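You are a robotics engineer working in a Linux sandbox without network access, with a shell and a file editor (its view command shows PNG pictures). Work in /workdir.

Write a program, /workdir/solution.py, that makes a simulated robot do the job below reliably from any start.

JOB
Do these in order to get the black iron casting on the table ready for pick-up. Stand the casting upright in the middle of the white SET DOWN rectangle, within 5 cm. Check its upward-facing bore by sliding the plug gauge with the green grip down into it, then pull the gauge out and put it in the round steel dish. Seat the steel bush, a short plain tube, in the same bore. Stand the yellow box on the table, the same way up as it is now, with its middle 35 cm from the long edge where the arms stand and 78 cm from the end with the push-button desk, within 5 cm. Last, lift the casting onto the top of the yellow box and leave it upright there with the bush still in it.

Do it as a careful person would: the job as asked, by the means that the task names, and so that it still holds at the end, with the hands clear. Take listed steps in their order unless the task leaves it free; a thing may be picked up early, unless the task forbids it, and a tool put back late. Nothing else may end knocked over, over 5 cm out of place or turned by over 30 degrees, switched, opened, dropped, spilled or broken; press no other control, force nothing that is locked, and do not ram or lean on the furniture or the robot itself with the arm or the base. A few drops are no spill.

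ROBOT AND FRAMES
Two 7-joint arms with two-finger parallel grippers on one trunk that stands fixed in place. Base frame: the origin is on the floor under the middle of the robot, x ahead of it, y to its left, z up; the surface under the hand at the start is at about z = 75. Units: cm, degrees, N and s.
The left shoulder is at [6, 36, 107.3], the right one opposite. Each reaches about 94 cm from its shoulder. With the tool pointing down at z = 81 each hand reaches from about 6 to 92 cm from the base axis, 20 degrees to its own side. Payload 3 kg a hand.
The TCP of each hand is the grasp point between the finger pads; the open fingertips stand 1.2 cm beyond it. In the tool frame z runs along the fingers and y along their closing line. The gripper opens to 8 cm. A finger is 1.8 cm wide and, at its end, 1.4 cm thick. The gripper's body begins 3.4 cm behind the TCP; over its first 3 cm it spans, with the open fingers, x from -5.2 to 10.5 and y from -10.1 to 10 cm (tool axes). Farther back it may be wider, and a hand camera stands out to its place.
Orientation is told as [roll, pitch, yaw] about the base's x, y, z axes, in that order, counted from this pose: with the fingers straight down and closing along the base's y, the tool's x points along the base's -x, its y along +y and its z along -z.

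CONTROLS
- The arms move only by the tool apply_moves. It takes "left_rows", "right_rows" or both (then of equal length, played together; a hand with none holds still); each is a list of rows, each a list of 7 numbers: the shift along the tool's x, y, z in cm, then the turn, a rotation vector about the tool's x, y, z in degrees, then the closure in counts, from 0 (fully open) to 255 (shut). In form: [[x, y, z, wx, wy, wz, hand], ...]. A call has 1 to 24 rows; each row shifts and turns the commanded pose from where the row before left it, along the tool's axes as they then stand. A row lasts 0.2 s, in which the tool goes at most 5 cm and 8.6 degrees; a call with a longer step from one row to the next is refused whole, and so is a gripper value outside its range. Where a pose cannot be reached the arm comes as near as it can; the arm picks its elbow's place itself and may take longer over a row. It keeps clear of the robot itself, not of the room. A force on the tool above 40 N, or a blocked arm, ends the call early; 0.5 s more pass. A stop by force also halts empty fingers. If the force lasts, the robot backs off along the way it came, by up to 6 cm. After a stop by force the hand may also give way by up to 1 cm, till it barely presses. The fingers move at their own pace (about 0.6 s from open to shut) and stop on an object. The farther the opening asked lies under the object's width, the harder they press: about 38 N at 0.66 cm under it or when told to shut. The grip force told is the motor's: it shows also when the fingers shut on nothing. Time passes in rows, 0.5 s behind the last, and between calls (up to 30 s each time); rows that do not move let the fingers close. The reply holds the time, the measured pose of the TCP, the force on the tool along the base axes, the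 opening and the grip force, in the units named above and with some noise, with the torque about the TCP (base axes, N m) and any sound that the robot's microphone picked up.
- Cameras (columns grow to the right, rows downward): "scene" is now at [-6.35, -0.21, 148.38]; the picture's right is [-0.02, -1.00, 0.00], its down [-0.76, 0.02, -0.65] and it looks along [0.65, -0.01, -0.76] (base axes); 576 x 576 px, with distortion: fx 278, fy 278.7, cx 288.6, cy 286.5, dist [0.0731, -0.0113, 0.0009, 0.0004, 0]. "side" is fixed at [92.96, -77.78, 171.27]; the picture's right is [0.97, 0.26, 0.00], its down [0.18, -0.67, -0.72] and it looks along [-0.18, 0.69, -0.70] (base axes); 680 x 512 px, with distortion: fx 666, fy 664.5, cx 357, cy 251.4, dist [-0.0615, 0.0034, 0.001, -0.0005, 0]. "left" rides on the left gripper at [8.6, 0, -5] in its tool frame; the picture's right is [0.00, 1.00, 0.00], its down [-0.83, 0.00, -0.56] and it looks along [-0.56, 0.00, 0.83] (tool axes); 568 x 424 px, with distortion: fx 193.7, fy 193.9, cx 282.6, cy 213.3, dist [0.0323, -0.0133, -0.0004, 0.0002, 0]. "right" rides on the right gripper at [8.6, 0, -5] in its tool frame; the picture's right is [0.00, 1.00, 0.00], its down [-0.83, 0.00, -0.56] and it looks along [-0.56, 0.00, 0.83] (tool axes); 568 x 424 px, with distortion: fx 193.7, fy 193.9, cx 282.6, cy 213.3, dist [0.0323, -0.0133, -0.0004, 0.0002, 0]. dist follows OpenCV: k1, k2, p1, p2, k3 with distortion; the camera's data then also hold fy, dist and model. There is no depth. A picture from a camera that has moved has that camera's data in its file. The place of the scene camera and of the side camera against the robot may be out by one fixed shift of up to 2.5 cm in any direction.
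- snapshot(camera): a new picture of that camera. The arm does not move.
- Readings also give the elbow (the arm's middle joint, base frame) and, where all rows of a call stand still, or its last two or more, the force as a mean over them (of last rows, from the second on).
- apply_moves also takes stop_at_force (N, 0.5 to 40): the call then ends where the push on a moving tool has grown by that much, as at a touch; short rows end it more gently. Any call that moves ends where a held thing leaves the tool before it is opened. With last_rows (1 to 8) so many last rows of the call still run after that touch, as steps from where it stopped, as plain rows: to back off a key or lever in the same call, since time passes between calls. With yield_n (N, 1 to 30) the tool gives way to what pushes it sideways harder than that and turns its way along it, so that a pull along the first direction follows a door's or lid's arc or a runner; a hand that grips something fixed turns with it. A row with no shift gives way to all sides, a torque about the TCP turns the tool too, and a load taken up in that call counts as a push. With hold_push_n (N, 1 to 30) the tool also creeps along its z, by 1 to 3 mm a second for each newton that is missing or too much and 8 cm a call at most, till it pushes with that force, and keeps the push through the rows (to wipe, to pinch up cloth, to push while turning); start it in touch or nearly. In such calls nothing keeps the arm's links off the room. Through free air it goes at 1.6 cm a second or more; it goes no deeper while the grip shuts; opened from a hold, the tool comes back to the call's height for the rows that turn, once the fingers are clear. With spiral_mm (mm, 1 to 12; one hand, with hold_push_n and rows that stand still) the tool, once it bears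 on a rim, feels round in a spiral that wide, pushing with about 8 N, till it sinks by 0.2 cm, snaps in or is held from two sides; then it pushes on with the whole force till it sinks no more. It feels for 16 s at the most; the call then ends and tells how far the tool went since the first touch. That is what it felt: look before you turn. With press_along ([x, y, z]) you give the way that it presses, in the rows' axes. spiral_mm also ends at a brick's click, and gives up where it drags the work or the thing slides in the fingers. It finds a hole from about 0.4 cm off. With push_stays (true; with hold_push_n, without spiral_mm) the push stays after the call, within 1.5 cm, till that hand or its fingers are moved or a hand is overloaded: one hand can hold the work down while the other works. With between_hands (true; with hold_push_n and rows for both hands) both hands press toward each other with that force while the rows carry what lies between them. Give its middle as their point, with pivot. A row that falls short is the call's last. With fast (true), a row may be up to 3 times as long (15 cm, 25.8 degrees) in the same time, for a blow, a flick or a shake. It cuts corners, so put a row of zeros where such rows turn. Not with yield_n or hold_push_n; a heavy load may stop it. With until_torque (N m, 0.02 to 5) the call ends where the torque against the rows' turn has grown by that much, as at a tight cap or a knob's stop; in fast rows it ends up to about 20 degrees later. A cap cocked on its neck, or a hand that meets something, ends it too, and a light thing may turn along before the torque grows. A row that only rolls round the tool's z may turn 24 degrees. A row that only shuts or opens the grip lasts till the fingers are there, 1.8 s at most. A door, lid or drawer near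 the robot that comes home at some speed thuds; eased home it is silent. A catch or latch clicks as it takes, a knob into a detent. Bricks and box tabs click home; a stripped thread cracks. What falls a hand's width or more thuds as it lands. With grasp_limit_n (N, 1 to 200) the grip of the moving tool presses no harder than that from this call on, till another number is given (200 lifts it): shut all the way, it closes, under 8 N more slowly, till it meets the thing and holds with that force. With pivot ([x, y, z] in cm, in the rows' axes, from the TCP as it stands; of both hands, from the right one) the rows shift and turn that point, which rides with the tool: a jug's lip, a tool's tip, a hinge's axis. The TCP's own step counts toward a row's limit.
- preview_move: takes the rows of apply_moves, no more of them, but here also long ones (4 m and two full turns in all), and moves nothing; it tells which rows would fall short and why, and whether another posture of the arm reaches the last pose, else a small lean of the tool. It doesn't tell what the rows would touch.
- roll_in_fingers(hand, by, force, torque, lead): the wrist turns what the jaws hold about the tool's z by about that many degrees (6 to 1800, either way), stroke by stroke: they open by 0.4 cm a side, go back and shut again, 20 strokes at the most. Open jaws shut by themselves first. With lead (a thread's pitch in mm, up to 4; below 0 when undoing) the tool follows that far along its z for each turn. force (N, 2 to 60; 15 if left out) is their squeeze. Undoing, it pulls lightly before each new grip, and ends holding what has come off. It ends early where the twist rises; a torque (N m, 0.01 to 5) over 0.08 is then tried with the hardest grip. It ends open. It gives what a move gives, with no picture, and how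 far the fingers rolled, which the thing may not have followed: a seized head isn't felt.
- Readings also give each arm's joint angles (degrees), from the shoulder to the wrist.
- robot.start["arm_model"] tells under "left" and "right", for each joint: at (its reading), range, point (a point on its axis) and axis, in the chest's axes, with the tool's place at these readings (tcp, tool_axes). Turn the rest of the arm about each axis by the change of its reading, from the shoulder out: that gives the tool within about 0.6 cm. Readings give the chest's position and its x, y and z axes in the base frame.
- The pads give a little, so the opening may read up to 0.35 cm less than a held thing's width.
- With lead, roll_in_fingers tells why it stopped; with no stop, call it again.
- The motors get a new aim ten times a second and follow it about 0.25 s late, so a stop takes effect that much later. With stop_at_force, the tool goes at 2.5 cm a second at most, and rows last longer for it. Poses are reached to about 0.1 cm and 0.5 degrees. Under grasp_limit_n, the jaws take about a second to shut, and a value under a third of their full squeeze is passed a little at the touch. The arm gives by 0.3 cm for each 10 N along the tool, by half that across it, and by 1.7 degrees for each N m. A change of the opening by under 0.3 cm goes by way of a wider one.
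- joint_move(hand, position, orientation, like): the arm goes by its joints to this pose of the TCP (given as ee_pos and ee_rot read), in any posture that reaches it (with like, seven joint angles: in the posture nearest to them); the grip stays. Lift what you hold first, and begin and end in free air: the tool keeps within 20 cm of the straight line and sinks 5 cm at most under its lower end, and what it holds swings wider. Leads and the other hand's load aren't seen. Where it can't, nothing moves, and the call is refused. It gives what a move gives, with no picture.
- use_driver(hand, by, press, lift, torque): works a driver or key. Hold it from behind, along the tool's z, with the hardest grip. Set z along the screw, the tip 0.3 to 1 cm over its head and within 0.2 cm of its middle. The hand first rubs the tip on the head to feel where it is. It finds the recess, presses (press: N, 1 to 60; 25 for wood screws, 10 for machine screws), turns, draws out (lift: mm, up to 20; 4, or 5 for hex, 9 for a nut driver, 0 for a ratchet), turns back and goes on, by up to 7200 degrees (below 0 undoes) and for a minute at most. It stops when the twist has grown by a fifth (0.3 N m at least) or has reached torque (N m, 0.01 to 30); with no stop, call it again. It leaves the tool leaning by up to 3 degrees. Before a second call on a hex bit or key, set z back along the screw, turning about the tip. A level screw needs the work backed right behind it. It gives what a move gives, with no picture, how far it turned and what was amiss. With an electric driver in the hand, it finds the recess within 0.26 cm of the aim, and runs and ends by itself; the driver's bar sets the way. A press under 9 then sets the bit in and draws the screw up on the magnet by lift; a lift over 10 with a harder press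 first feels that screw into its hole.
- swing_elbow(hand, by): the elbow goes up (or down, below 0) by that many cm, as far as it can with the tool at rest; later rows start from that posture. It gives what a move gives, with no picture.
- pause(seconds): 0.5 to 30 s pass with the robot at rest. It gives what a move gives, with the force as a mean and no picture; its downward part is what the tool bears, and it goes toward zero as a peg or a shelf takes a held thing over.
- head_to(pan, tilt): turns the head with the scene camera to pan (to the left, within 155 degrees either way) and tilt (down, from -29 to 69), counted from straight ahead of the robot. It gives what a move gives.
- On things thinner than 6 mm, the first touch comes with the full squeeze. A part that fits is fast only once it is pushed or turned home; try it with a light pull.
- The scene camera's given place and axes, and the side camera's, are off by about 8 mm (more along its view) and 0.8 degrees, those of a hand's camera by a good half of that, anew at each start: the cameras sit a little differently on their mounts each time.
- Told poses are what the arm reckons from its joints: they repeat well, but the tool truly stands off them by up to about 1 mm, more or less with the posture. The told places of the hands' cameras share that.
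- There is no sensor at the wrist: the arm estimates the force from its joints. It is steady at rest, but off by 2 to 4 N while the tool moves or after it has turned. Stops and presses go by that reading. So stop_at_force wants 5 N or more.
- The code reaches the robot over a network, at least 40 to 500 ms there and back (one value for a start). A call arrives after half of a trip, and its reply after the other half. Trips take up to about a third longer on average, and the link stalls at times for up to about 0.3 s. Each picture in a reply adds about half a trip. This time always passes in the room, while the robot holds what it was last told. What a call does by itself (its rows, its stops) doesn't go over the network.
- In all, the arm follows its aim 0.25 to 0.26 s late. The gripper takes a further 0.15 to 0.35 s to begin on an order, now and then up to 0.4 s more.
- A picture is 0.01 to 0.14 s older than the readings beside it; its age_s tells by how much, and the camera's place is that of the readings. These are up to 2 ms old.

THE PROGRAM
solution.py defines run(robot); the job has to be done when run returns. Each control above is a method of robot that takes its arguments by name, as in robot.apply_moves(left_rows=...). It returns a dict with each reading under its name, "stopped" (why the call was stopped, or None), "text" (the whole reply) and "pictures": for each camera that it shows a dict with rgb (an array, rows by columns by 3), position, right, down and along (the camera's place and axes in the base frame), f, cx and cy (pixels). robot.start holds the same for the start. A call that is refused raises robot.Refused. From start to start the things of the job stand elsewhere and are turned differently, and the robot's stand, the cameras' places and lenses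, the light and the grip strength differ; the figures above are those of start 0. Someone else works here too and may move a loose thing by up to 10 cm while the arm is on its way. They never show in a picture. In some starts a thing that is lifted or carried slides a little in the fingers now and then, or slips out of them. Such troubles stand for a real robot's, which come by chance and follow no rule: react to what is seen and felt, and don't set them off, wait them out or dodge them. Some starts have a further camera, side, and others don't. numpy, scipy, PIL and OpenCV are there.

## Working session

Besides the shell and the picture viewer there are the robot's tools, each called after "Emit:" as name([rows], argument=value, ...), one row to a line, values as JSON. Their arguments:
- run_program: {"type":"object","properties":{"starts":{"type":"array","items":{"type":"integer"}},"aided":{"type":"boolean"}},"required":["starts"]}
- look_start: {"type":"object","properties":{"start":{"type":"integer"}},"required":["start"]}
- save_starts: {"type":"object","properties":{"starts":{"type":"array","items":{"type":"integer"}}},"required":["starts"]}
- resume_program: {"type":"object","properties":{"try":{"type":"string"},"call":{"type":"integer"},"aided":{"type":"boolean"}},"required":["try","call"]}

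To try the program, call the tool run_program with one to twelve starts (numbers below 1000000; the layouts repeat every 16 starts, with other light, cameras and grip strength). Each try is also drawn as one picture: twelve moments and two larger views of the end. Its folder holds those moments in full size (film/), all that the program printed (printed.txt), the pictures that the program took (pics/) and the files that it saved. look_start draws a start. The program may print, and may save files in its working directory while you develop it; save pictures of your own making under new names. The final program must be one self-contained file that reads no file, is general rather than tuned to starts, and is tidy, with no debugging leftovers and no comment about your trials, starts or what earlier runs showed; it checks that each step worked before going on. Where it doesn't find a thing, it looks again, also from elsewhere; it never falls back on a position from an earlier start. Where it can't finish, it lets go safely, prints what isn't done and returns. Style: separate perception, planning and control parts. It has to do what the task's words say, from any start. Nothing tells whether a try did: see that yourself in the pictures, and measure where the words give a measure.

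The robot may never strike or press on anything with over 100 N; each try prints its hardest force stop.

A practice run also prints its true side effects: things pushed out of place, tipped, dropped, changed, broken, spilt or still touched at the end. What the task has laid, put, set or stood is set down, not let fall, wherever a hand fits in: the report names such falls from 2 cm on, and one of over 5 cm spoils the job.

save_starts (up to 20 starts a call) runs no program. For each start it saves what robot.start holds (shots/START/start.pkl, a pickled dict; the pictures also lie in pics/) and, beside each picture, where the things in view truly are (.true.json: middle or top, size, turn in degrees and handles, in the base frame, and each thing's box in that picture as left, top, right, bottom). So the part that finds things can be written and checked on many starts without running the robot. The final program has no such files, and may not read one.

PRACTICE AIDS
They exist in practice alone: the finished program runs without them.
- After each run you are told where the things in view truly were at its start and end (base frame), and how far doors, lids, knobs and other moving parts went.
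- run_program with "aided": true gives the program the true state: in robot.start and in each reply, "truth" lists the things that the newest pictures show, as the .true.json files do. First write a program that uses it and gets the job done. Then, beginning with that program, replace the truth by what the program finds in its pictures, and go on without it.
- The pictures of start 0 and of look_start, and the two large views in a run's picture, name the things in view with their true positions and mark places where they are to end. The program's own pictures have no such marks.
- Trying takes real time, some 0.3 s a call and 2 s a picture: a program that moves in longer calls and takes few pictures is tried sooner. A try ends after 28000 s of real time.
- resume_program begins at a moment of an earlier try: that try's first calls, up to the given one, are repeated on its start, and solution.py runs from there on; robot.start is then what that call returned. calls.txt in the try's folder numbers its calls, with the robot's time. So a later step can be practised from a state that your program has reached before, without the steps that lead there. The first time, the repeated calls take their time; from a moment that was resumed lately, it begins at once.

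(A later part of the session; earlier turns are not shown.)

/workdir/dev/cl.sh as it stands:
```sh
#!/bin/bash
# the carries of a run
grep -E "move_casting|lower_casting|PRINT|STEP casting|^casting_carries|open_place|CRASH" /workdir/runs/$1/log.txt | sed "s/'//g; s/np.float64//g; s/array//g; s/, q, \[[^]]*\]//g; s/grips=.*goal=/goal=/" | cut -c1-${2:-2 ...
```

Emit:
run_program(starts=[108,109,110,111,112,113,114,115])

```text
start 108: the program ran to its end; ended at 495 s after 283 calls; force stops 0; side effects: none; picture: runs/048_start108/film.png
truly, at the start (base frame, cm): iron casting middle [43.7, -19.3, 79.9], turned 73.0 degrees; fixture table set-down area top [71.0, 27.0, 75.0], turned 180.0 degrees; plug gauge middle [55.9, 11.2, 80.2], turned -93.0 degrees; bore top [43.0, -22.8, 76.2], turned 73.0 degrees; steel parts dish middle [44.9, 28.4, 77.1], turned -143.0 degrees; steel bush middle [70.9, 8.6, 77.6], turned 75.0 degrees; yellow box middle [83.0, -29.4, 85.8], turned 0.0 degrees; fixture table top [93.0, 13.0, 75.0], turned 180.0 degrees
truly, at the end (base frame, cm): iron casting middle [70.5, -10.1, 101.5], turned 119.0 degrees; fixture table set-down area top [71.0, 27.0, 75.0], turned 180.0 degrees; plug gauge middle [44.9, 28.3, 81.6], turned -168.0 degrees; bore top [72.5, -13.0, 97.8], turned 119.0 degrees; steel parts dish middle [44.9, 28.4, 77.1], turned -143.0 degrees; steel bush middle [72.6, -12.9, 100.4], turned 30.0 degrees; yellow box middle [69.8, -9.9, 85.8], turned -1.0 degrees; fixture table top [93.0, 13.0, 75.0], turned 180.0 degrees
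truly, parts that move: outer green start button slides from 0 (shut) to 4 (open) mm: -0 at the start, -0 to -0 on the way, -0 at the end; blue reset button slides from 0 (shut) to 4 (open) mm: -0 at the start, -0 to -0 on the way, -0 at the end; red emergency stop slides from 0 (shut) to 8 (open) mm: 0 at the start, 0 to 0 on the way, 0 at the end; power switch turns from 0 (shut) to 90 (open) degrees: 90 at the start, 90 to 90 on the way, 90 at the end; pressure knob turns from 0 (shut) to 240 (open) degrees: 150 at the start, 150 to 150 on the way, 150 at the end; inner green start button slides from 0 (shut) to 4 (open) mm: -0 at the start, -0 to -0 on the way, -0 at the end
  MOVED seat_bush bush [70.95  8.61 75.    0.  ] -> [65.96 11.73 75.    0.  ] t220
  MOVED seat_bush bush [65.96 11.73 75.    0.  ] -> [64.54 12.6  75.    0.  ] t237
The job is done.

start 109: the program ran to its end; ended at 423 s after 248 calls; force stops 0; side effects: none; picture: runs/048_start109/film.png
truly, at the start (base frame, cm): iron casting middle [34.4, -5.4, 79.9], turned -75.0 degrees; fixture table set-down area top [61.0, 27.0, 75.0], turned 180.0 degrees; plug gauge middle [46.1, 13.7, 80.2], turned 92.0 degrees; bore top [33.1, -2.1, 76.2], turned -75.0 degrees; steel parts dish middle [36.5, 30.7, 77.1], turned 38.0 degrees; steel bush middle [53.8, -0.8, 77.6], turned 43.0 degrees; yellow box middle [74.2, -24.7, 85.8], turned -92.0 degrees; fixture table top [83.0, 13.0, 75.0], turned 180.0 degrees
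truly, at the end (base frame, cm): iron casting middle [59.8, -10.2, 101.5], turned -63.0 degrees; fixture table set-down area top [61.0, 27.0, 75.0], turned 180.0 degrees; plug gauge middle [36.3, 30.7, 81.6], turned 136.0 degrees; bore top [57.9, -7.3, 97.8], turned -63.0 degrees; steel parts dish middle [36.5, 30.7, 77.1], turned 38.0 degrees; steel bush middle [57.9, -7.3, 100.4], turned 176.0 degrees; yellow box middle [59.8, -9.6, 85.8], turned -93.0 degrees; fixture table top [83.0, 13.0, 75.0], turned 180.0 degrees
truly, parts that move: outer green start button slides from 0 (shut) to 4 (open) mm: -0 at the start, -0 to -0 on the way, -0 at the end; blue reset button slides from 0 (shut) to 4 (open) mm: -0 at the start, -0 to -0 on the way, -0 at the end; red emergency stop slides from 0 (shut) to 8 (open) mm: 0 at the start, 0 to 0 on the way, 0 at the end; power switch turns from 0 (shut) to 90 (open) degrees: 90 at the start, 90 to 90 on the way, 90 at the end; pressure knob turns from 0 (shut) to 240 (open) degrees: 150 at the start, 150 to 150 on the way, 150 at the end; inner green start button slides from 0 (shut) to 4 (open) mm: -0 at the start, -0 to -0 on the way, -0 at the end
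The job is done.

start 110: the program ran to its end; ended at 1127 s after 541 calls; force stops 0; side effects: none; picture: runs/048_start110/film.png
truly, at the start (base frame, cm): iron casting middle [39.1, -4.5, 79.9], turned 96.0 degrees; fixture table set-down area top [61.0, 17.0, 75.0], turned -180.0 degrees; plug gauge middle [46.4, 21.3, 80.2], turned -131.0 degrees; bore top [39.9, -7.9, 76.2], turned 96.0 degrees; steel parts dish middle [35.2, 41.1, 77.1], turned -135.0 degrees; steel bush middle [68.7, -2.3, 77.6], turned -22.0 degrees; yellow box middle [81.7, -30.1, 85.8], turned -91.0 degrees; fixture table top [83.0, 3.0, 75.0], turned -180.0 degrees
truly, at the end (base frame, cm): iron casting middle [59.8, -20.7, 101.5], turned 118.0 degrees; fixture table set-down area top [61.0, 17.0, 75.0], turned -180.0 degrees; plug gauge middle [35.1, 40.9, 81.6], turned 43.0 degrees; bore top [61.8, -23.6, 97.8], turned 118.0 degrees; steel parts dish middle [35.2, 41.1, 77.1], turned -135.0 degrees; steel bush middle [61.9, -23.6, 100.4], turned -68.0 degrees; yellow box middle [59.9, -19.6, 85.8], turned -92.0 degrees; fixture table top [83.0, 3.0, 75.0], turned -180.0 degrees; outer green start button middle [57.5, 48.7, 81.8], slid to -0.0 (shut 0.0, open 0.4); blue reset button middle [63.5, 48.7, 81.8], slid to -0.0 (shut 0.0, open 0.4); red emergency stop middle [70.5, 48.7, 83.6], slid to 0.0 (shut 0.0, open 0.8)
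truly, parts that move: outer green start button slides from 0 (shut) to 4 (open) mm: -0 at the start, -0 to -0 on the way, -0 at the end; blue reset button slides from 0 (shut) to 4 (open) mm: -0 at the start, -0 to -0 on the way, -0 at the end; red emergency stop slides from 0 (shut) to 8 (open) mm: 0 at the start, 0 to 0 on the way, 0 at the end; power switch turns from 0 (shut) to 90 (open) degrees: 90 at the start, 90 to 90 on the way, 90 at the end
  STOP t198 gauge_to_dish
Setback: stopped in row 17 (left hand): the held thing left the tool; the commanded pose is now the measured one
  STOP t307 gauge_to_dish
Setback: stopped in row 1 (left hand): the held thing left the tool; the commanded pose is now the measured one
  POSTURE t427 gauge_to_dish right [  90   50  -30  102 -108   44  -21] [ 48  46   9  86 -13  50 -68]
  STOP t428 gauge_to_dish
Setback: the right hand fell short
  STOP t430 gauge_to_dish
Setback: the right hand fell short
  NOREACH gauge_to_dish
  STOP t434 gauge_to_dish
Setback: stopped in row 8 (right hand): the held thing left the tool; the commanded pose is now the measured one
  STOP t671 survey
Setback: stopped in row 7 (left hand): the held thing left the tool; the commanded pose is now the measured one
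The job is done.

start 111: the program ran to its end; ended at 693 s after 432 calls; force stops 3, the hardest at 40 N; side effects: none; picture: runs/048_start111/film.png
truly, at the start (base frame, cm): iron casting middle [36.1, 0.6, 79.9], turned 82.0 degrees; fixture table set-down area top [61.0, 22.0, 75.0], turned 180.0 degrees; plug gauge middle [38.6, 19.6, 80.2], turned 150.0 degrees; bore top [36.0, -2.9, 76.2], turned 82.0 degrees; steel parts dish middle [37.0, 34.2, 77.1], turned 121.0 degrees; steel bush middle [53.8, -10.3, 77.6], turned -44.0 degrees; yellow box middle [82.9, -31.1, 85.8], turned 179.0 degrees; fixture table top [83.0, 8.0, 75.0], turned 180.0 degrees
truly, at the end (base frame, cm): iron casting middle [59.3, -14.8, 101.5], turned 90.0 degrees; fixture table set-down area top [61.0, 22.0, 75.0], turned 180.0 degrees; plug gauge middle [36.8, 34.4, 81.6], turned 151.0 degrees; bore top [59.7, -18.3, 97.8], turned 90.0 degrees; steel parts dish middle [37.0, 34.2, 77.1], turned 121.0 degrees; steel bush middle [59.7, -18.3, 100.4], turned -86.0 degrees; yellow box middle [60.1, -14.8, 85.8], turned 180.0 degrees; fixture table top [83.0, 8.0, 75.0], turned 180.0 degrees; outer green start button middle [57.5, 53.7, 81.8], slid to -0.0 (shut 0.0, open 0.4); blue reset button middle [63.5, 53.7, 81.8], slid to -0.0 (shut 0.0, open 0.4)
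truly, parts that move: outer green start button slides from 0 (shut) to 4 (open) mm: -0 at the start, -0 to -0 on the way, -0 at the end; blue reset button slides from 0 (shut) to 4 (open) mm: -0 at the start, -0 to -0 on the way, -0 at the end; marking punch slides from 0 (shut) to 52 (open) mm: 0 at the start, 0 to 0 on the way, 0 at the end; red emergency stop slides from 0 (shut) to 8 (open) mm: 0 at the start, 0 to 0 on the way, 0 at the end; power switch turns from 0 (shut) to 90 (open) degrees: 90 at the start, 90 to 90 on the way, 90 at the end; pressure knob turns from 0 (shut) to 240 (open) degrees: 150 at the start, 150 to 150 on the way, 150 at the end
  STOP t92 casting_to_area
Setback: stopped in row 7 (left hand): the force on the tool passed its limit at 40 N (the readings are from after the stop); the
  STOP t197 casting_to_area
Setback: stopped in row 6 (right hand): the force on the tool passed its limit at 40 N (the readings are from after the stop); th
  STOP t524 casting_to_box
Setback: stopped in row 7 (left hand): the force on the tool passed its limit at 40 N (the readings are from after the stop); the
The job is done.

start 112: the program ran to its end; ended at 423 s after 247 calls; force stops 0; side effects: none; picture: runs/048_start112/film.png
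truly, at the start (base frame, cm): iron casting middle [43.8, -7.3, 79.9], turned -53.0 degrees; fixture table set-down area top [66.0, 12.0, 75.0], turned -180.0 degrees; plug gauge middle [46.2, 7.0, 80.2], turned 77.0 degrees; bore top [41.4, -4.7, 76.2], turned -53.0 degrees; steel parts dish middle [43.7, 25.0, 77.1], turned 170.0 degrees; steel bush middle [57.4, -18.4, 77.6], turned 65.0 degrees; yellow box middle [83.9, -29.7, 85.8], turned 89.0 degrees; fixture table top [88.0, -2.0, 75.0], turned -180.0 degrees
truly, at the end (base frame, cm): iron casting middle [65.2, -23.9, 101.5], turned -61.0 degrees; fixture table set-down area top [66.0, 12.0, 75.0], turned -180.0 degrees; plug gauge middle [43.6, 25.0, 81.6], turned 167.0 degrees; bore top [63.1, -21.1, 97.8], turned -61.0 degrees; steel parts dish middle [43.7, 25.0, 77.1], turned 170.0 degrees; steel bush middle [63.1, -21.0, 100.4], turned 64.0 degrees; yellow box middle [65.0, -24.8, 85.8], turned 89.0 degrees; fixture table top [88.0, -2.0, 75.0], turned -180.0 degrees; outer green start button middle [62.5, 43.7, 81.8], slid to -0.0 (shut 0.0, open 0.4); blue reset button middle [68.5, 43.7, 81.8], slid to -0.0 (shut 0.0, open 0.4)
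truly, parts that move: outer green start button slides from 0 (shut) to 4 (open) mm: -0 at the start, -0 to -0 on the way, -0 at the end; blue reset button slides from 0 (shut) to 4 (open) mm: -0 at the start, -0 to -0 on the way, -0 at the end; red emergency stop slides from 0 (shut) to 8 (open) mm: 0 at the start, 0 to 0 on the way, 0 at the end; power switch turns from 0 (shut) to 90 (open) degrees: 90 at the start, 90 to 90 on the way, 90 at the end; marking punch slides from 0 (shut) to 52 (open) mm: 0 at the start, 0 to 0 on the way, 0 at the end
The job is done.

start 113: the program ran to its end; ended at 420 s after 243 calls; force stops 0; side effects: none; picture: runs/048_start113/film.png
truly, at the start (base frame, cm): iron casting middle [53.2, -23.8, 79.9], turned -111.0 degrees; fixture table set-down area top [66.0, 12.0, 75.0], turned -180.0 degrees; plug gauge middle [45.0, 11.5, 80.2], turned 77.0 degrees; bore top [54.1, -20.4, 76.2], turned -111.0 degrees; steel parts dish middle [41.0, 28.8, 77.1], turned -31.0 degrees; steel bush middle [75.6, -13.7, 77.6], turned 36.0 degrees; yellow box middle [78.0, -32.6, 85.8], turned 0.0 degrees; fixture table top [88.0, -2.0, 75.0], turned -180.0 degrees
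truly, at the end (base frame, cm): iron casting middle [65.5, -24.7, 101.5], turned -61.0 degrees; fixture table set-down area top [66.0, 12.0, 75.0], turned -180.0 degrees; plug gauge middle [41.0, 28.7, 81.6], turned 137.0 degrees; bore top [63.5, -21.8, 97.8], turned -61.0 degrees; steel parts dish middle [41.0, 28.8, 77.1], turned -31.0 degrees; steel bush middle [63.4, -21.8, 100.4], turned 139.0 degrees; yellow box middle [64.8, -24.9, 85.8], turned -1.0 degrees; fixture table top [88.0, -2.0, 75.0], turned -180.0 degrees; outer green start button middle [62.5, 43.7, 81.8], slid to -0.0 (shut 0.0, open 0.4); blue reset button middle [68.5, 43.7, 81.8], slid to -0.0 (shut 0.0, open 0.4)
truly, parts that move: outer green start button slides from 0 (shut) to 4 (open) mm: -0 at the start, -0 to -0 on the way, -0 at the end; blue reset button slides from 0 (shut) to 4 (open) mm: -0 at the start, -0 to -0 on the way, -0 at the end; red emergency stop slides from 0 (shut) to 8 (open) mm: 0 at the start, 0 to 0 on the way, 0 at the end; power switch turns from 0 (shut) to 90 (open) degrees: 90 at the start, 90 to 90 on the way, 90 at the end
The job is done.

start 114: the program ran to its end; ended at 418 s after 246 calls; force stops 0; side effects: none; picture: runs/048_start114/film.png
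truly, at the start (base frame, cm): iron casting middle [51.6, -10.9, 79.9], turned 166.0 degrees; fixture table set-down area top [66.0, 12.0, 75.0], turned 180.0 degrees; plug gauge middle [49.6, 17.7, 80.2], turned -98.0 degrees; bore top [55.1, -11.4, 76.2], turned 166.0 degrees; steel parts dish middle [45.5, 31.0, 77.1], turned -124.0 degrees; steel bush middle [68.2, -1.4, 77.6], turned -152.0 degrees; yellow box middle [83.0, -36.9, 85.8], turned 2.0 degrees; fixture table top [88.0, -2.0, 75.0], turned 180.0 degrees
truly, at the end (base frame, cm): iron casting middle [65.7, -24.9, 101.5], turned 121.0 degrees; fixture table set-down area top [66.0, 12.0, 75.0], turned 180.0 degrees; plug gauge middle [45.6, 30.9, 81.6], turned -172.0 degrees; bore top [67.8, -27.7, 97.8], turned 121.0 degrees; steel parts dish middle [45.5, 31.0, 77.1], turned -124.0 degrees; steel bush middle [68.0, -27.8, 100.4], turned 179.0 degrees; yellow box middle [64.9, -24.9, 85.8], turned 1.0 degrees; fixture table top [88.0, -2.0, 75.0], turned 180.0 degrees; outer green start button middle [62.5, 43.7, 81.8], slid to -0.0 (shut 0.0, open 0.4); blue reset button middle [68.5, 43.7, 81.8], slid to -0.0 (shut 0.0, open 0.4)
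truly, parts that move: outer green start button slides from 0 (shut) to 4 (open) mm: -0 at the start, -0 to -0 on the way, -0 at the end; blue reset button slides from 0 (shut) to 4 (open) mm: -0 at the start, -0 to -0 on the way, -0 at the end; red emergency stop slides from 0 (shut) to 8 (open) mm: 0 at the start, 0 to 0 on the way, 0 at the end; power switch turns from 0 (shut) to 90 (open) degrees: 90 at the start, 90 to 90 on the way, 90 at the end
The job is done.

start 115: the program ran to its end; ended at 587 s after 333 calls; force stops 0; side effects: none; picture: runs/048_start115/film.png
truly, at the start (base frame, cm): iron casting middle [50.4, -27.7, 79.9], turned 81.0 degrees; fixture table set-down area top [61.0, 17.0, 75.0], turned -180.0 degrees; plug gauge middle [46.6, 7.5, 80.2], turned 87.0 degrees; bore top [50.3, -31.2, 76.2], turned 81.0 degrees; steel parts dish middle [32.7, 10.7, 77.1], turned -153.0 degrees; steel bush middle [58.8, 2.7, 77.6], turned 114.0 degrees; yellow box middle [73.0, -28.4, 85.8], turned 0.0 degrees; fixture table top [83.0, 3.0, 75.0], turned -180.0 degrees
truly, at the end (base frame, cm): iron casting middle [60.7, -19.8, 101.5], turned 89.0 degrees; fixture table set-down area top [61.0, 17.0, 75.0], turned -180.0 degrees; plug gauge middle [32.5, 10.8, 81.6], turned 162.0 degrees; bore top [61.0, -23.3, 97.8], turned 89.0 degrees; steel parts dish middle [32.7, 10.7, 77.1], turned -153.0 degrees; steel bush middle [60.9, -23.3, 100.4], turned -138.0 degrees; yellow box middle [59.7, -20.0, 85.8], turned -1.0 degrees; fixture table top [83.0, 3.0, 75.0], turned -180.0 degrees; outer green start button middle [57.5, 48.7, 81.8], slid to -0.0 (shut 0.0, open 0.4); blue reset button middle [63.5,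 48.7, 81.8], slid to -0.0 (shut 0.0, open 0.4); red emergency stop middle [70.5, 48.7, 83.6], slid to 0.0 (shut 0.0, open 0.8)
truly, parts that move: outer green start button slides from 0 (shut) to 4 (open) mm: -0 at the start, -0 to -0 on the way, -0 at the end; blue reset button slides from 0 (shut) to 4 (open) mm: -0 at the start, -0 to -0 on the way, -0 at the end; red emergency stop slides from 0 (shut) to 8 (open) mm: 0 at the start, 0 to 0 on the way, 0 at the end; power switch turns from 0 (shut) to 90 (open) degrees: 90 at the start, 90 to 90 on the way, 90 at the end; pressure knob turns from 0 (shut) to 240 (open) degrees: 150 at the start, 150 to 150 on the way, 150 at the end
  aside box [ 72.94 -28.56  75.     0.02] [array([ 75.44, -34.56,  75.  ,   0.02])]
  STOP t285 seat_bush
Setback: stopped in row 1 (right hand): the held thing left the tool; the commanded pose is now the measured one
The job is done.
```

```bash
cd /workdir; ls; cat build.sh; wc -l src/*; dev/cl.sh 048_start111 200
```

```text
__pycache__
build.sh
dev
pics
runs
shots
solution.py
src
src_old1
src_old2
src_old3
start0
v
#!/bin/bash
cd /workdir/src
P=1_perception.py; [ "$1" = truth ] && P=1_truth.py
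if [ "$1" = final ]; then cat 0_shapes.py $P 2_planning.py 3_control.py 4_job.py > ../solution.py
else cat 0_shapes.py $P 2_planning.py 3_control.py 4_job.py 9_debug.py > ../solution.py; fi
python -m py_compile ../solution.py
   176 src/0_shapes.py
   376 src/1_perception.py
    45 src/1_truth.py
   694 src/2_planning.py
   173 src/3_control.py
   617 src/4_job.py
    89 src/9_debug.py
  2170 total
STEP casting_to_area
casting_carries [] -> (24, Carry(cost=(7.257473083501529), goal=([59.54, 18.81, 75.  , 60.  ]), height=(78.5), bank=0, blockers=[])) (3.5s)
   t92 move_casting (l, [40.57, 1.66, 81.65], [262.0, 28.0, 2.0], F, [6, -1, -14], w, 1.94, 29) (r, [31.71, -0.82, 86.99], [81.0, 35.0, 0.0], F, [0, -1, -2], w, 0.0, 22) stopped in row 7 (left hand): 
PRINT   STOP t92 casting_to_area
PRINT Setback: stopped in row 7 (left hand): the force on the tool passed its limit at 40 N (the readings are from after the stop); the
STEP casting_to_area
casting_carries [] -> (24, Carry(cost=(6.308864322550229), goal=([61.34, 18.52, 75.  , 90.  ]), height=(78.5), bank=0, blockers=[])) (2.7s)
   t197 move_casting (l, [40.67, 1.69, 81.66], [263.0, 28.0, -0.0], F, [1, 0, -1], w, 0.0, 23) (r, [31.85, -0.76, 84.07], [82.0, 28.0, 1.0], F, [-6, -4, -9], w, 1.6, 29) stopped in row 6 (right hand):
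PRINT   STOP t197 casting_to_area
PRINT Setback: stopped in row 6 (right hand): the force on the tool passed its limit at 40 N (the readings are from after the stop); th
STEP casting_to_area
casting_carries [] -> (24, Carry(cost=(7.04020032373974), goal=([59.54, 18.81, 75.  , 60.  ]), height=(78.5), bank=0, blockers=[])) (2.3s)
   t292 move_casting (l, [40.31, 1.63, 82.51], [262.0, 28.0, 0.0], F, [-3, 0, -10], w, 1.9, 29) (r, [31.73, -0.66, 86.88], [81.0, 35.0, 0.0], F, [2, -1, -27], w, 1.6, 28) 
   t297 move_casting (l, [65.11, 21.31, 82.52], [240.0, 28.0, 0.0], F, [-1, -1, -15], w, 1.9, 29) (r, [56.28, 22.33, 86.86], [60.0, 35.0, 0.0], F, [0, -1, -21], w, 1.6, 29) 
   t298 move_casting (l, [65.17, 21.26, 81.88], [240.0, 28.0, 0.0], F, [-1, -1, -13], w, 1.9, 29) (r, [56.33, 22.31, 86.28], [60.0, 35.0, 0.0], F, [2, -1, -21], w, 1.6, 28) 
STEP casting_to_box
casting_carries [] -> (10, Carry(cost=(5.912096688692756), goal=([ 59.54, -18.31,  96.6 ,  89.43]), height=(100.1), bank=0, blockers=[])) (1.6s)
   t522 move_casting (l, [65.12, 21.11, 82.6], [239.0, 28.0, 0.0], F, [-1, -3, -20], w, 1.9, 29) (r, [56.34, 22.33, 86.83], [59.0, 28.0, 0.0], F, [1, 1, -15], w, 1.6, 29) 
   t524 move_casting (l, [64.96, 21.11, 89.11], [239.0, 28.0, 1.0], F, [0, 0, 0], w, 0.0, 0) (r, [56.56, 22.22, 94.04], [59.0, 29.0, -0.0], F, [-1, -2, -2], w, 2.03, 0) stopped in row 7 (left hand): t
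PRINT   STOP t524 casting_to_box
PRINT Setback: stopped in row 7 (left hand): the force on the tool passed its limit at 40 N (the readings are from after the stop); the
STEP casting_to_box
casting_carries [] -> (10, Carry(cost=(6.901652910431464), goal=([ 59.45, -18.19,  96.6 ,  89.79]), height=(100.1), bank=0, blockers=[])) (1.5s)
   t609 move_casting (l, [70.51, 21.6, 82.58], [226.0, 22.0, 0.0], F, [-1, -3, -20], w, 1.9, 29) (r, [62.12, 24.78, 86.7], [46.0, 42.0, 0.0], F, [0, 4, -16], w, 1.6, 28) 
   t613 move_casting (l, [70.46, 21.63, 104.35], [226.0, 22.0, 0.0], F, [2, -2, -18], w, 1.9, 29) (r, [62.09, 24.79, 108.44], [46.0, 42.0, 0.0], F, [-1, 2, -18], w, 1.6, 28) 
   t620 move_casting (l, [63.1, -13.26, 104.36], [270.0, 22.0, 0.0], F, [4, -2, -14], w, 1.9, 29) (r, [54.95, -16.81, 108.56], [90.0, 42.0, 0.0], F, [-4, 3, -17], w, 1.6, 28) 
   t620 move_casting (l, [63.07, -13.28, 103.66], [270.0, 22.0, 0.0], F, [3, -3, -14], w, 1.9, 29) (r, [54.93, -16.84, 107.87], [90.0, 42.0, 0.0], F, [-4, 3, -15], w, 1.6, 28) 
PRINT The job is done.
```

```bash
cd /workdir; ls runs | tail -12; cat dev/ctx.sh; cat dev/tl.sh; dev/ctx.sh 048_start111 8 3 4 420
```

```text
047_start10
047_start105
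047_start13
047_start3
048_start108
048_start109
048_start110
048_start111
048_start112
048_start113
048_start114
048_start115
#!/bin/bash
# context round setbacks: ctx.sh RUN before after maxcount width
grep -m ${4:-2} -B ${2:-5} -A ${3:-1} "PRINT Setback" /workdir/runs/$1/log.txt | sed "s/'//g; s/np.float64//g; s/array//g" | grep -v "PRINT   STOP" | cut -c1-${5:-300}
#!/bin/bash
# tail of a run's log: tl.sh RUN N
tail -n ${2:-8} /workdir/runs/$1/log.txt | sed "s/'//g; s/np.float64//g; s/array//g" | cut -c1-${3:-330}
likeliest [casting, casting] -> (0.64, ([36.09, -2.73, 75.  , 82.18])) (0.1s)
likeliest [casting, casting] -> (0.61, ([35.85, -2.95, 75.  , 81.5 ])) (0.1s)
   t80 travel (l, [40.19, 1.57, 84.23], [262.0, 28.0, 0.0], F, [-1, -1, 0], w, 3.76, 0, q, [49, 14, -4, 141, 73, 24, -121]) (r, [31.61, -0.8, 88.49], [82.0, 35.0, 0.0], F, [-1, 1, 2], w, 3.81, 0, q, [-31, -31, 90, 155, 110, 41, -114]) 
   t83 feel (l, [40.18, 1.5, 79.25], [262.0, 28.0, 0.0], F, [1, 1, 1], w, 3.76, 0, q, [47, 22, -1, 137, 84, 22, -132]) (r, [31.63, -0.81, 83.49], [82.0, 35.0, 0.0], F, [0, 0, -3], w, 3.81, 0, q, [-45, -36, 106, 153, 121, 45, -121]) 
   t87 set_opening (l, [40.21, 1.5, 79.26], [262.0, 28.0, 0.0], F, [1, 0, 1], w, 1.9, 7, q, [47, 22, -1, 137, 84, 22, -132]) (r, [31.64, -0.81, 83.5], [82.0, 35.0, 0.0], F, [0, 0, -3], w, 1.6, 9, q, [-45, -36, 106, 153, 121, 46, -121]) 
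   t89 set_opening (l, [40.21, 1.5, 79.26], [262.0, 28.0, 0.0], F, [1, 2, 1], w, 1.9, 29, q, [47, 22, -1, 137, 84, 22, -132]) (r, [31.64, -0.81, 83.5], [82.0, 35.0, 0.0], F, [1, 0, -4], w, 1.6, 28, q, [-45, -36, 105, 153, 121, 46, -121]) 
   t92 move_casting (l, [40.57, 1.66, 81.65], [262.0, 28.0, 2.0], F, [6, -1, -14], w, 1.94, 29, q, [47, 18, -1, 139, 82, 21, -129]) (r, [31.71, -0.82, 86.99], [81.0, 35.0, 0.0], F, [0, -1, -2], w, 0.0, 22, q, [-36, -32, 95, 154, 114, 42, -117]) stopped in row 7 (left hand): the force on the tool passed its limit at 40 N (the readings are from after the stop); the commanded pose is now the measured one
PRINT Setback: stopped in row 7 (left hand): the force on the tool passed its limit at 40 N (the readings are from after the stop); the
   t94 rescue_casting (r, [31.14, -4.23, 91.84], [81.0, 35.0, 0.0], F, [0, 1, -3], w, 0.0, 23, q, [-16, -34, 72, 161, 103, 44, -109]) 
   t95 feel (l, [40.56, 1.58, 81.11], [262.0, 28.0, 2.0], F, [2, 0, -15], w, 1.89, 29, q, [47, 19, -1, 139, 82, 21, -130]) stopped in row 3 (left hand): the force on the tool changed by as much as was asked; the commanded pose now lies on the rows line, as far along as the tool got
   t96 travel (l, [40.61, 1.58, 81.04], [262.0, 28.0, 2.0], F, [6, -1, -12], w, 1.89, 29, q, [47, 19, -1, 139, 82, 21, -130]) 
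--
likeliest [casting, casting] -> (0.58, ([36.35, -2.77, 75.  , 82.21])) (0.1s)
   t184 travel (l, [40.65, 1.76, 84.19], [263.0, 28.0, 0.0], F, [-1, 0, 1], w, 3.79, 0, q, [25, 15, 20, 142, 68, 19, -119]) (r, [32.12, -0.71, 88.43], [82.0, 28.0, 0.0], F, [-1, 0, 0], w, 3.81, 0, q, [-32, -46, 91, 153, 104, 51, -102]) 
   t187 feel (l, [40.66, 1.78, 79.23], [263.0, 28.0, 0.0], F, [0, 0, 1], w, 3.79, 0, q, [24, 24, 22, 138, 78, 14, -130]) (r, [32.12, -0.71, 83.45], [82.0, 28.0, 0.0], F, [-1, 0, 1], w, 3.81, 0, q, [-41, -48, 103, 151, 113, 51, -108]) 
   t192 set_opening (l, [40.68, 1.77, 79.24], [263.0, 28.0, 0.0], F, [1, 0, 0], w, 1.9, 6, q, [24, 24, 22, 138, 77, 14, -130]) (r, [32.13, -0.73, 83.45], [82.0, 28.0, 0.0], F, [-2, -2, 1], w, 1.62, 6, q, [-41, -48, 103, 151, 113, 51, -109]) 
   t192 travel (l, [40.68, 1.77, 79.24], [263.0, 28.0, 0.0], F, [1, 0, 1], w, 1.9, 6, q, [24, 24, 22, 138, 77, 14, -130]) (r, [32.13, -0.73, 83.45], [82.0, 28.0, 0.0], F, [-1, -2, 1], w, 1.62, 6, q, [-41, -48, 103, 151, 113, 51, -109]) 
   t195 set_opening (l, [40.68, 1.77, 79.24], [263.0, 28.0, 0.0], F, [1, 0, 0], w, 1.9, 27, q, [24, 24, 22, 138, 77, 14, -130]) (r, [32.13, -0.72, 83.45], [82.0, 28.0, 0.0], F, [-2, -2, 1], w, 1.6, 29, q, [-41, -48, 103, 151, 113, 52, -109]) 
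   t197 move_casting (l, [40.67, 1.69, 81.66], [263.0, 28.0, -0.0], F, [1, 0, -1], w, 0.0, 23, q, [24, 19, 21, 140, 73, 16, -124]) (r, [31.85, -0.76, 84.07], [82.0, 28.0, 1.0], F, [-6, -4, -9], w, 1.6, 29, q, [-40, -48, 101, 152, 112, 52, -107]) stopped in row 6 (right hand): the force on the tool passed its limit at 40 N (the readings are from after the stop); the commanded pose is now the measured one
PRINT Setback: stopped in row 6 (right hand): the force on the tool passed its limit at 40 N (the readings are from after the stop); th
   t199 rescue_casting (l, [41.02, 4.55, 86.93], [263.0, 28.0, -0.0], F, [0, 0, -2], w, 0.0, 23, q, [23, 8, 18, 146, 64, 23, -116]) 
   t202 set_opening (l, [41.02, 4.53, 86.92], [263.0, 28.0, -0.0], F, [0, 0, -1], w, 3.3, 0, q, [23, 8, 18, 146, 64, 23, -116]) (r, [31.76, -0.77, 83.99], [82.0, 28.0, 1.0], F, [0, 1, 0], w, 3.3, 0, q, [-39, -48, 101, 152, 112, 51, -107]) 
   t205 travel (l, [41.4, 8.29, 102.94], [263.0, 28.0, -0.0], F, [1, 0, -1], w, 3.3, 0, q, [18, -18, 13, 148, 43, 46, -95]) (r, [31.57, -4.45, 100.2], [82.0, 28.0, 1.0], F, [0, 0, -1], w, 3.3, 0, q, [-14, -53, 60, 158, 81, 63, -89]) 
--
   t511 travel (l, [65.22, 21.08, 84.17], [239.0, 28.0, 0.0], F, [1, 0, 1], w, 3.81, 0, q, [-25, 42, 37, 105, 2, 52, -116]) (r, [56.23, 22.31, 88.42], [59.0, 28.0, 0.0], F, [-1, 1, 3], w, 3.79, 0, q, [48, 42, 2, 94, 13, 16, -22]) 
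   t514 feel (l, [65.16, 21.02, 79.17], [239.0, 28.0, 0.0], F, [0, 0, 0], w, 3.81, 0, q, [-23, 47, 34, 104, 1, 48, -116]) (r, [56.26, 22.31, 83.48], [59.0, 28.0, 0.0], F, [-2, -1, -1], w, 3.79, 0, q, [47, 48, 3, 93, 13, 12, -23]) 
   t517 set_opening (l, [65.05, 21.06, 79.2], [239.0, 28.0, 0.0], F, [-4, 1, 0], w, 1.92, 5, q, [-23, 47, 34, 104, 1, 48, -116]) (r, [56.28, 22.27, 83.48], [59.0, 28.0, 0.0], F, [0, -2, 0], w, 1.62, 7, q, [47, 48, 4, 93, 13, 12, -23]) 
   t518 travel (l, [65.05, 21.06, 79.2], [239.0, 28.0, 0.0], F, [-4, 1, 0], w, 1.92, 6, q, [-23, 47, 34, 104, 1, 48, -116]) (r, [56.28, 22.27, 83.48], [59.0, 28.0, 0.0], F, [0, -2, 0], w, 1.62, 6, q, [47, 48, 4, 93, 13, 12, -23]) 
   t520 set_opening (l, [65.06, 21.06, 79.2], [239.0, 28.0, 0.0], F, [-5, 2, 0], w, 1.9, 30, q, [-23, 47, 34, 104, 1, 47, -116]) (r, [56.29, 22.28, 83.48], [59.0, 28.0, 0.0], F, [0, -1, 0], w, 1.6, 29, q, [47, 48, 4, 93, 13, 12, -23]) 
   t522 move_casting (l, [65.12, 21.11, 82.6], [239.0, 28.0, 0.0], F, [-1, -3, -20], w, 1.9, 29, q, [-25, 43, 36, 105, 2, 50, -116]) (r, [56.34, 22.33, 86.83], [59.0, 28.0, 0.0], F, [1, 1, -15], w, 1.6, 29, q, [49, 44, 1, 94, 15, 15, -23]) 
   t524 move_casting (l, [64.96, 21.11, 89.11], [239.0, 28.0, 1.0], F, [0, 0, 0], w, 0.0, 0, q, [-28, 36, 40, 107, 5, 55, -116]) (r, [56.56, 22.22, 94.04], [59.0, 29.0, -0.0], F, [-1, -2, -2], w, 2.03, 0, q, [49, 37, 0, 95, 13, 20, -21]) stopped in row 7 (left hand): the force on the tool passed its limit at 40 N (the readings are from after the stop); the commanded pose is now the measured one
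PRINT Setback: stopped in row 7 (left hand): the force on the tool passed its limit at 40 N (the readings are from after the stop); the
   t526 set_opening (l, [64.85, 21.03, 88.6], [239.0, 28.0, 1.0], F, [1, 0, 1], w, 3.33, 0, q, [-28, 36, 40, 107, 5, 54, -116]) (r, [56.33, 22.34, 93.89], [59.0, 29.0, -0.0], F, [-1, -1, -2], w, 3.28, 0, q, [49, 37, 0, 95, 13, 20, -21]) 
   t529 travel (l, [66.65, 24.38, 104.65], [239.0, 28.0, 1.0], F, [0, 0, 0], w, 3.33, 0, q, [-33, 26, 43, 96, 10, 75, -115]) (r, [54.45, 19.07, 109.91], [59.0, 29.0, -0.0], F, [0, 0, -2], w, 3.28, 0, q, [49, 19, -1, 99, 10, 35, -18]) 
STEP survey
```

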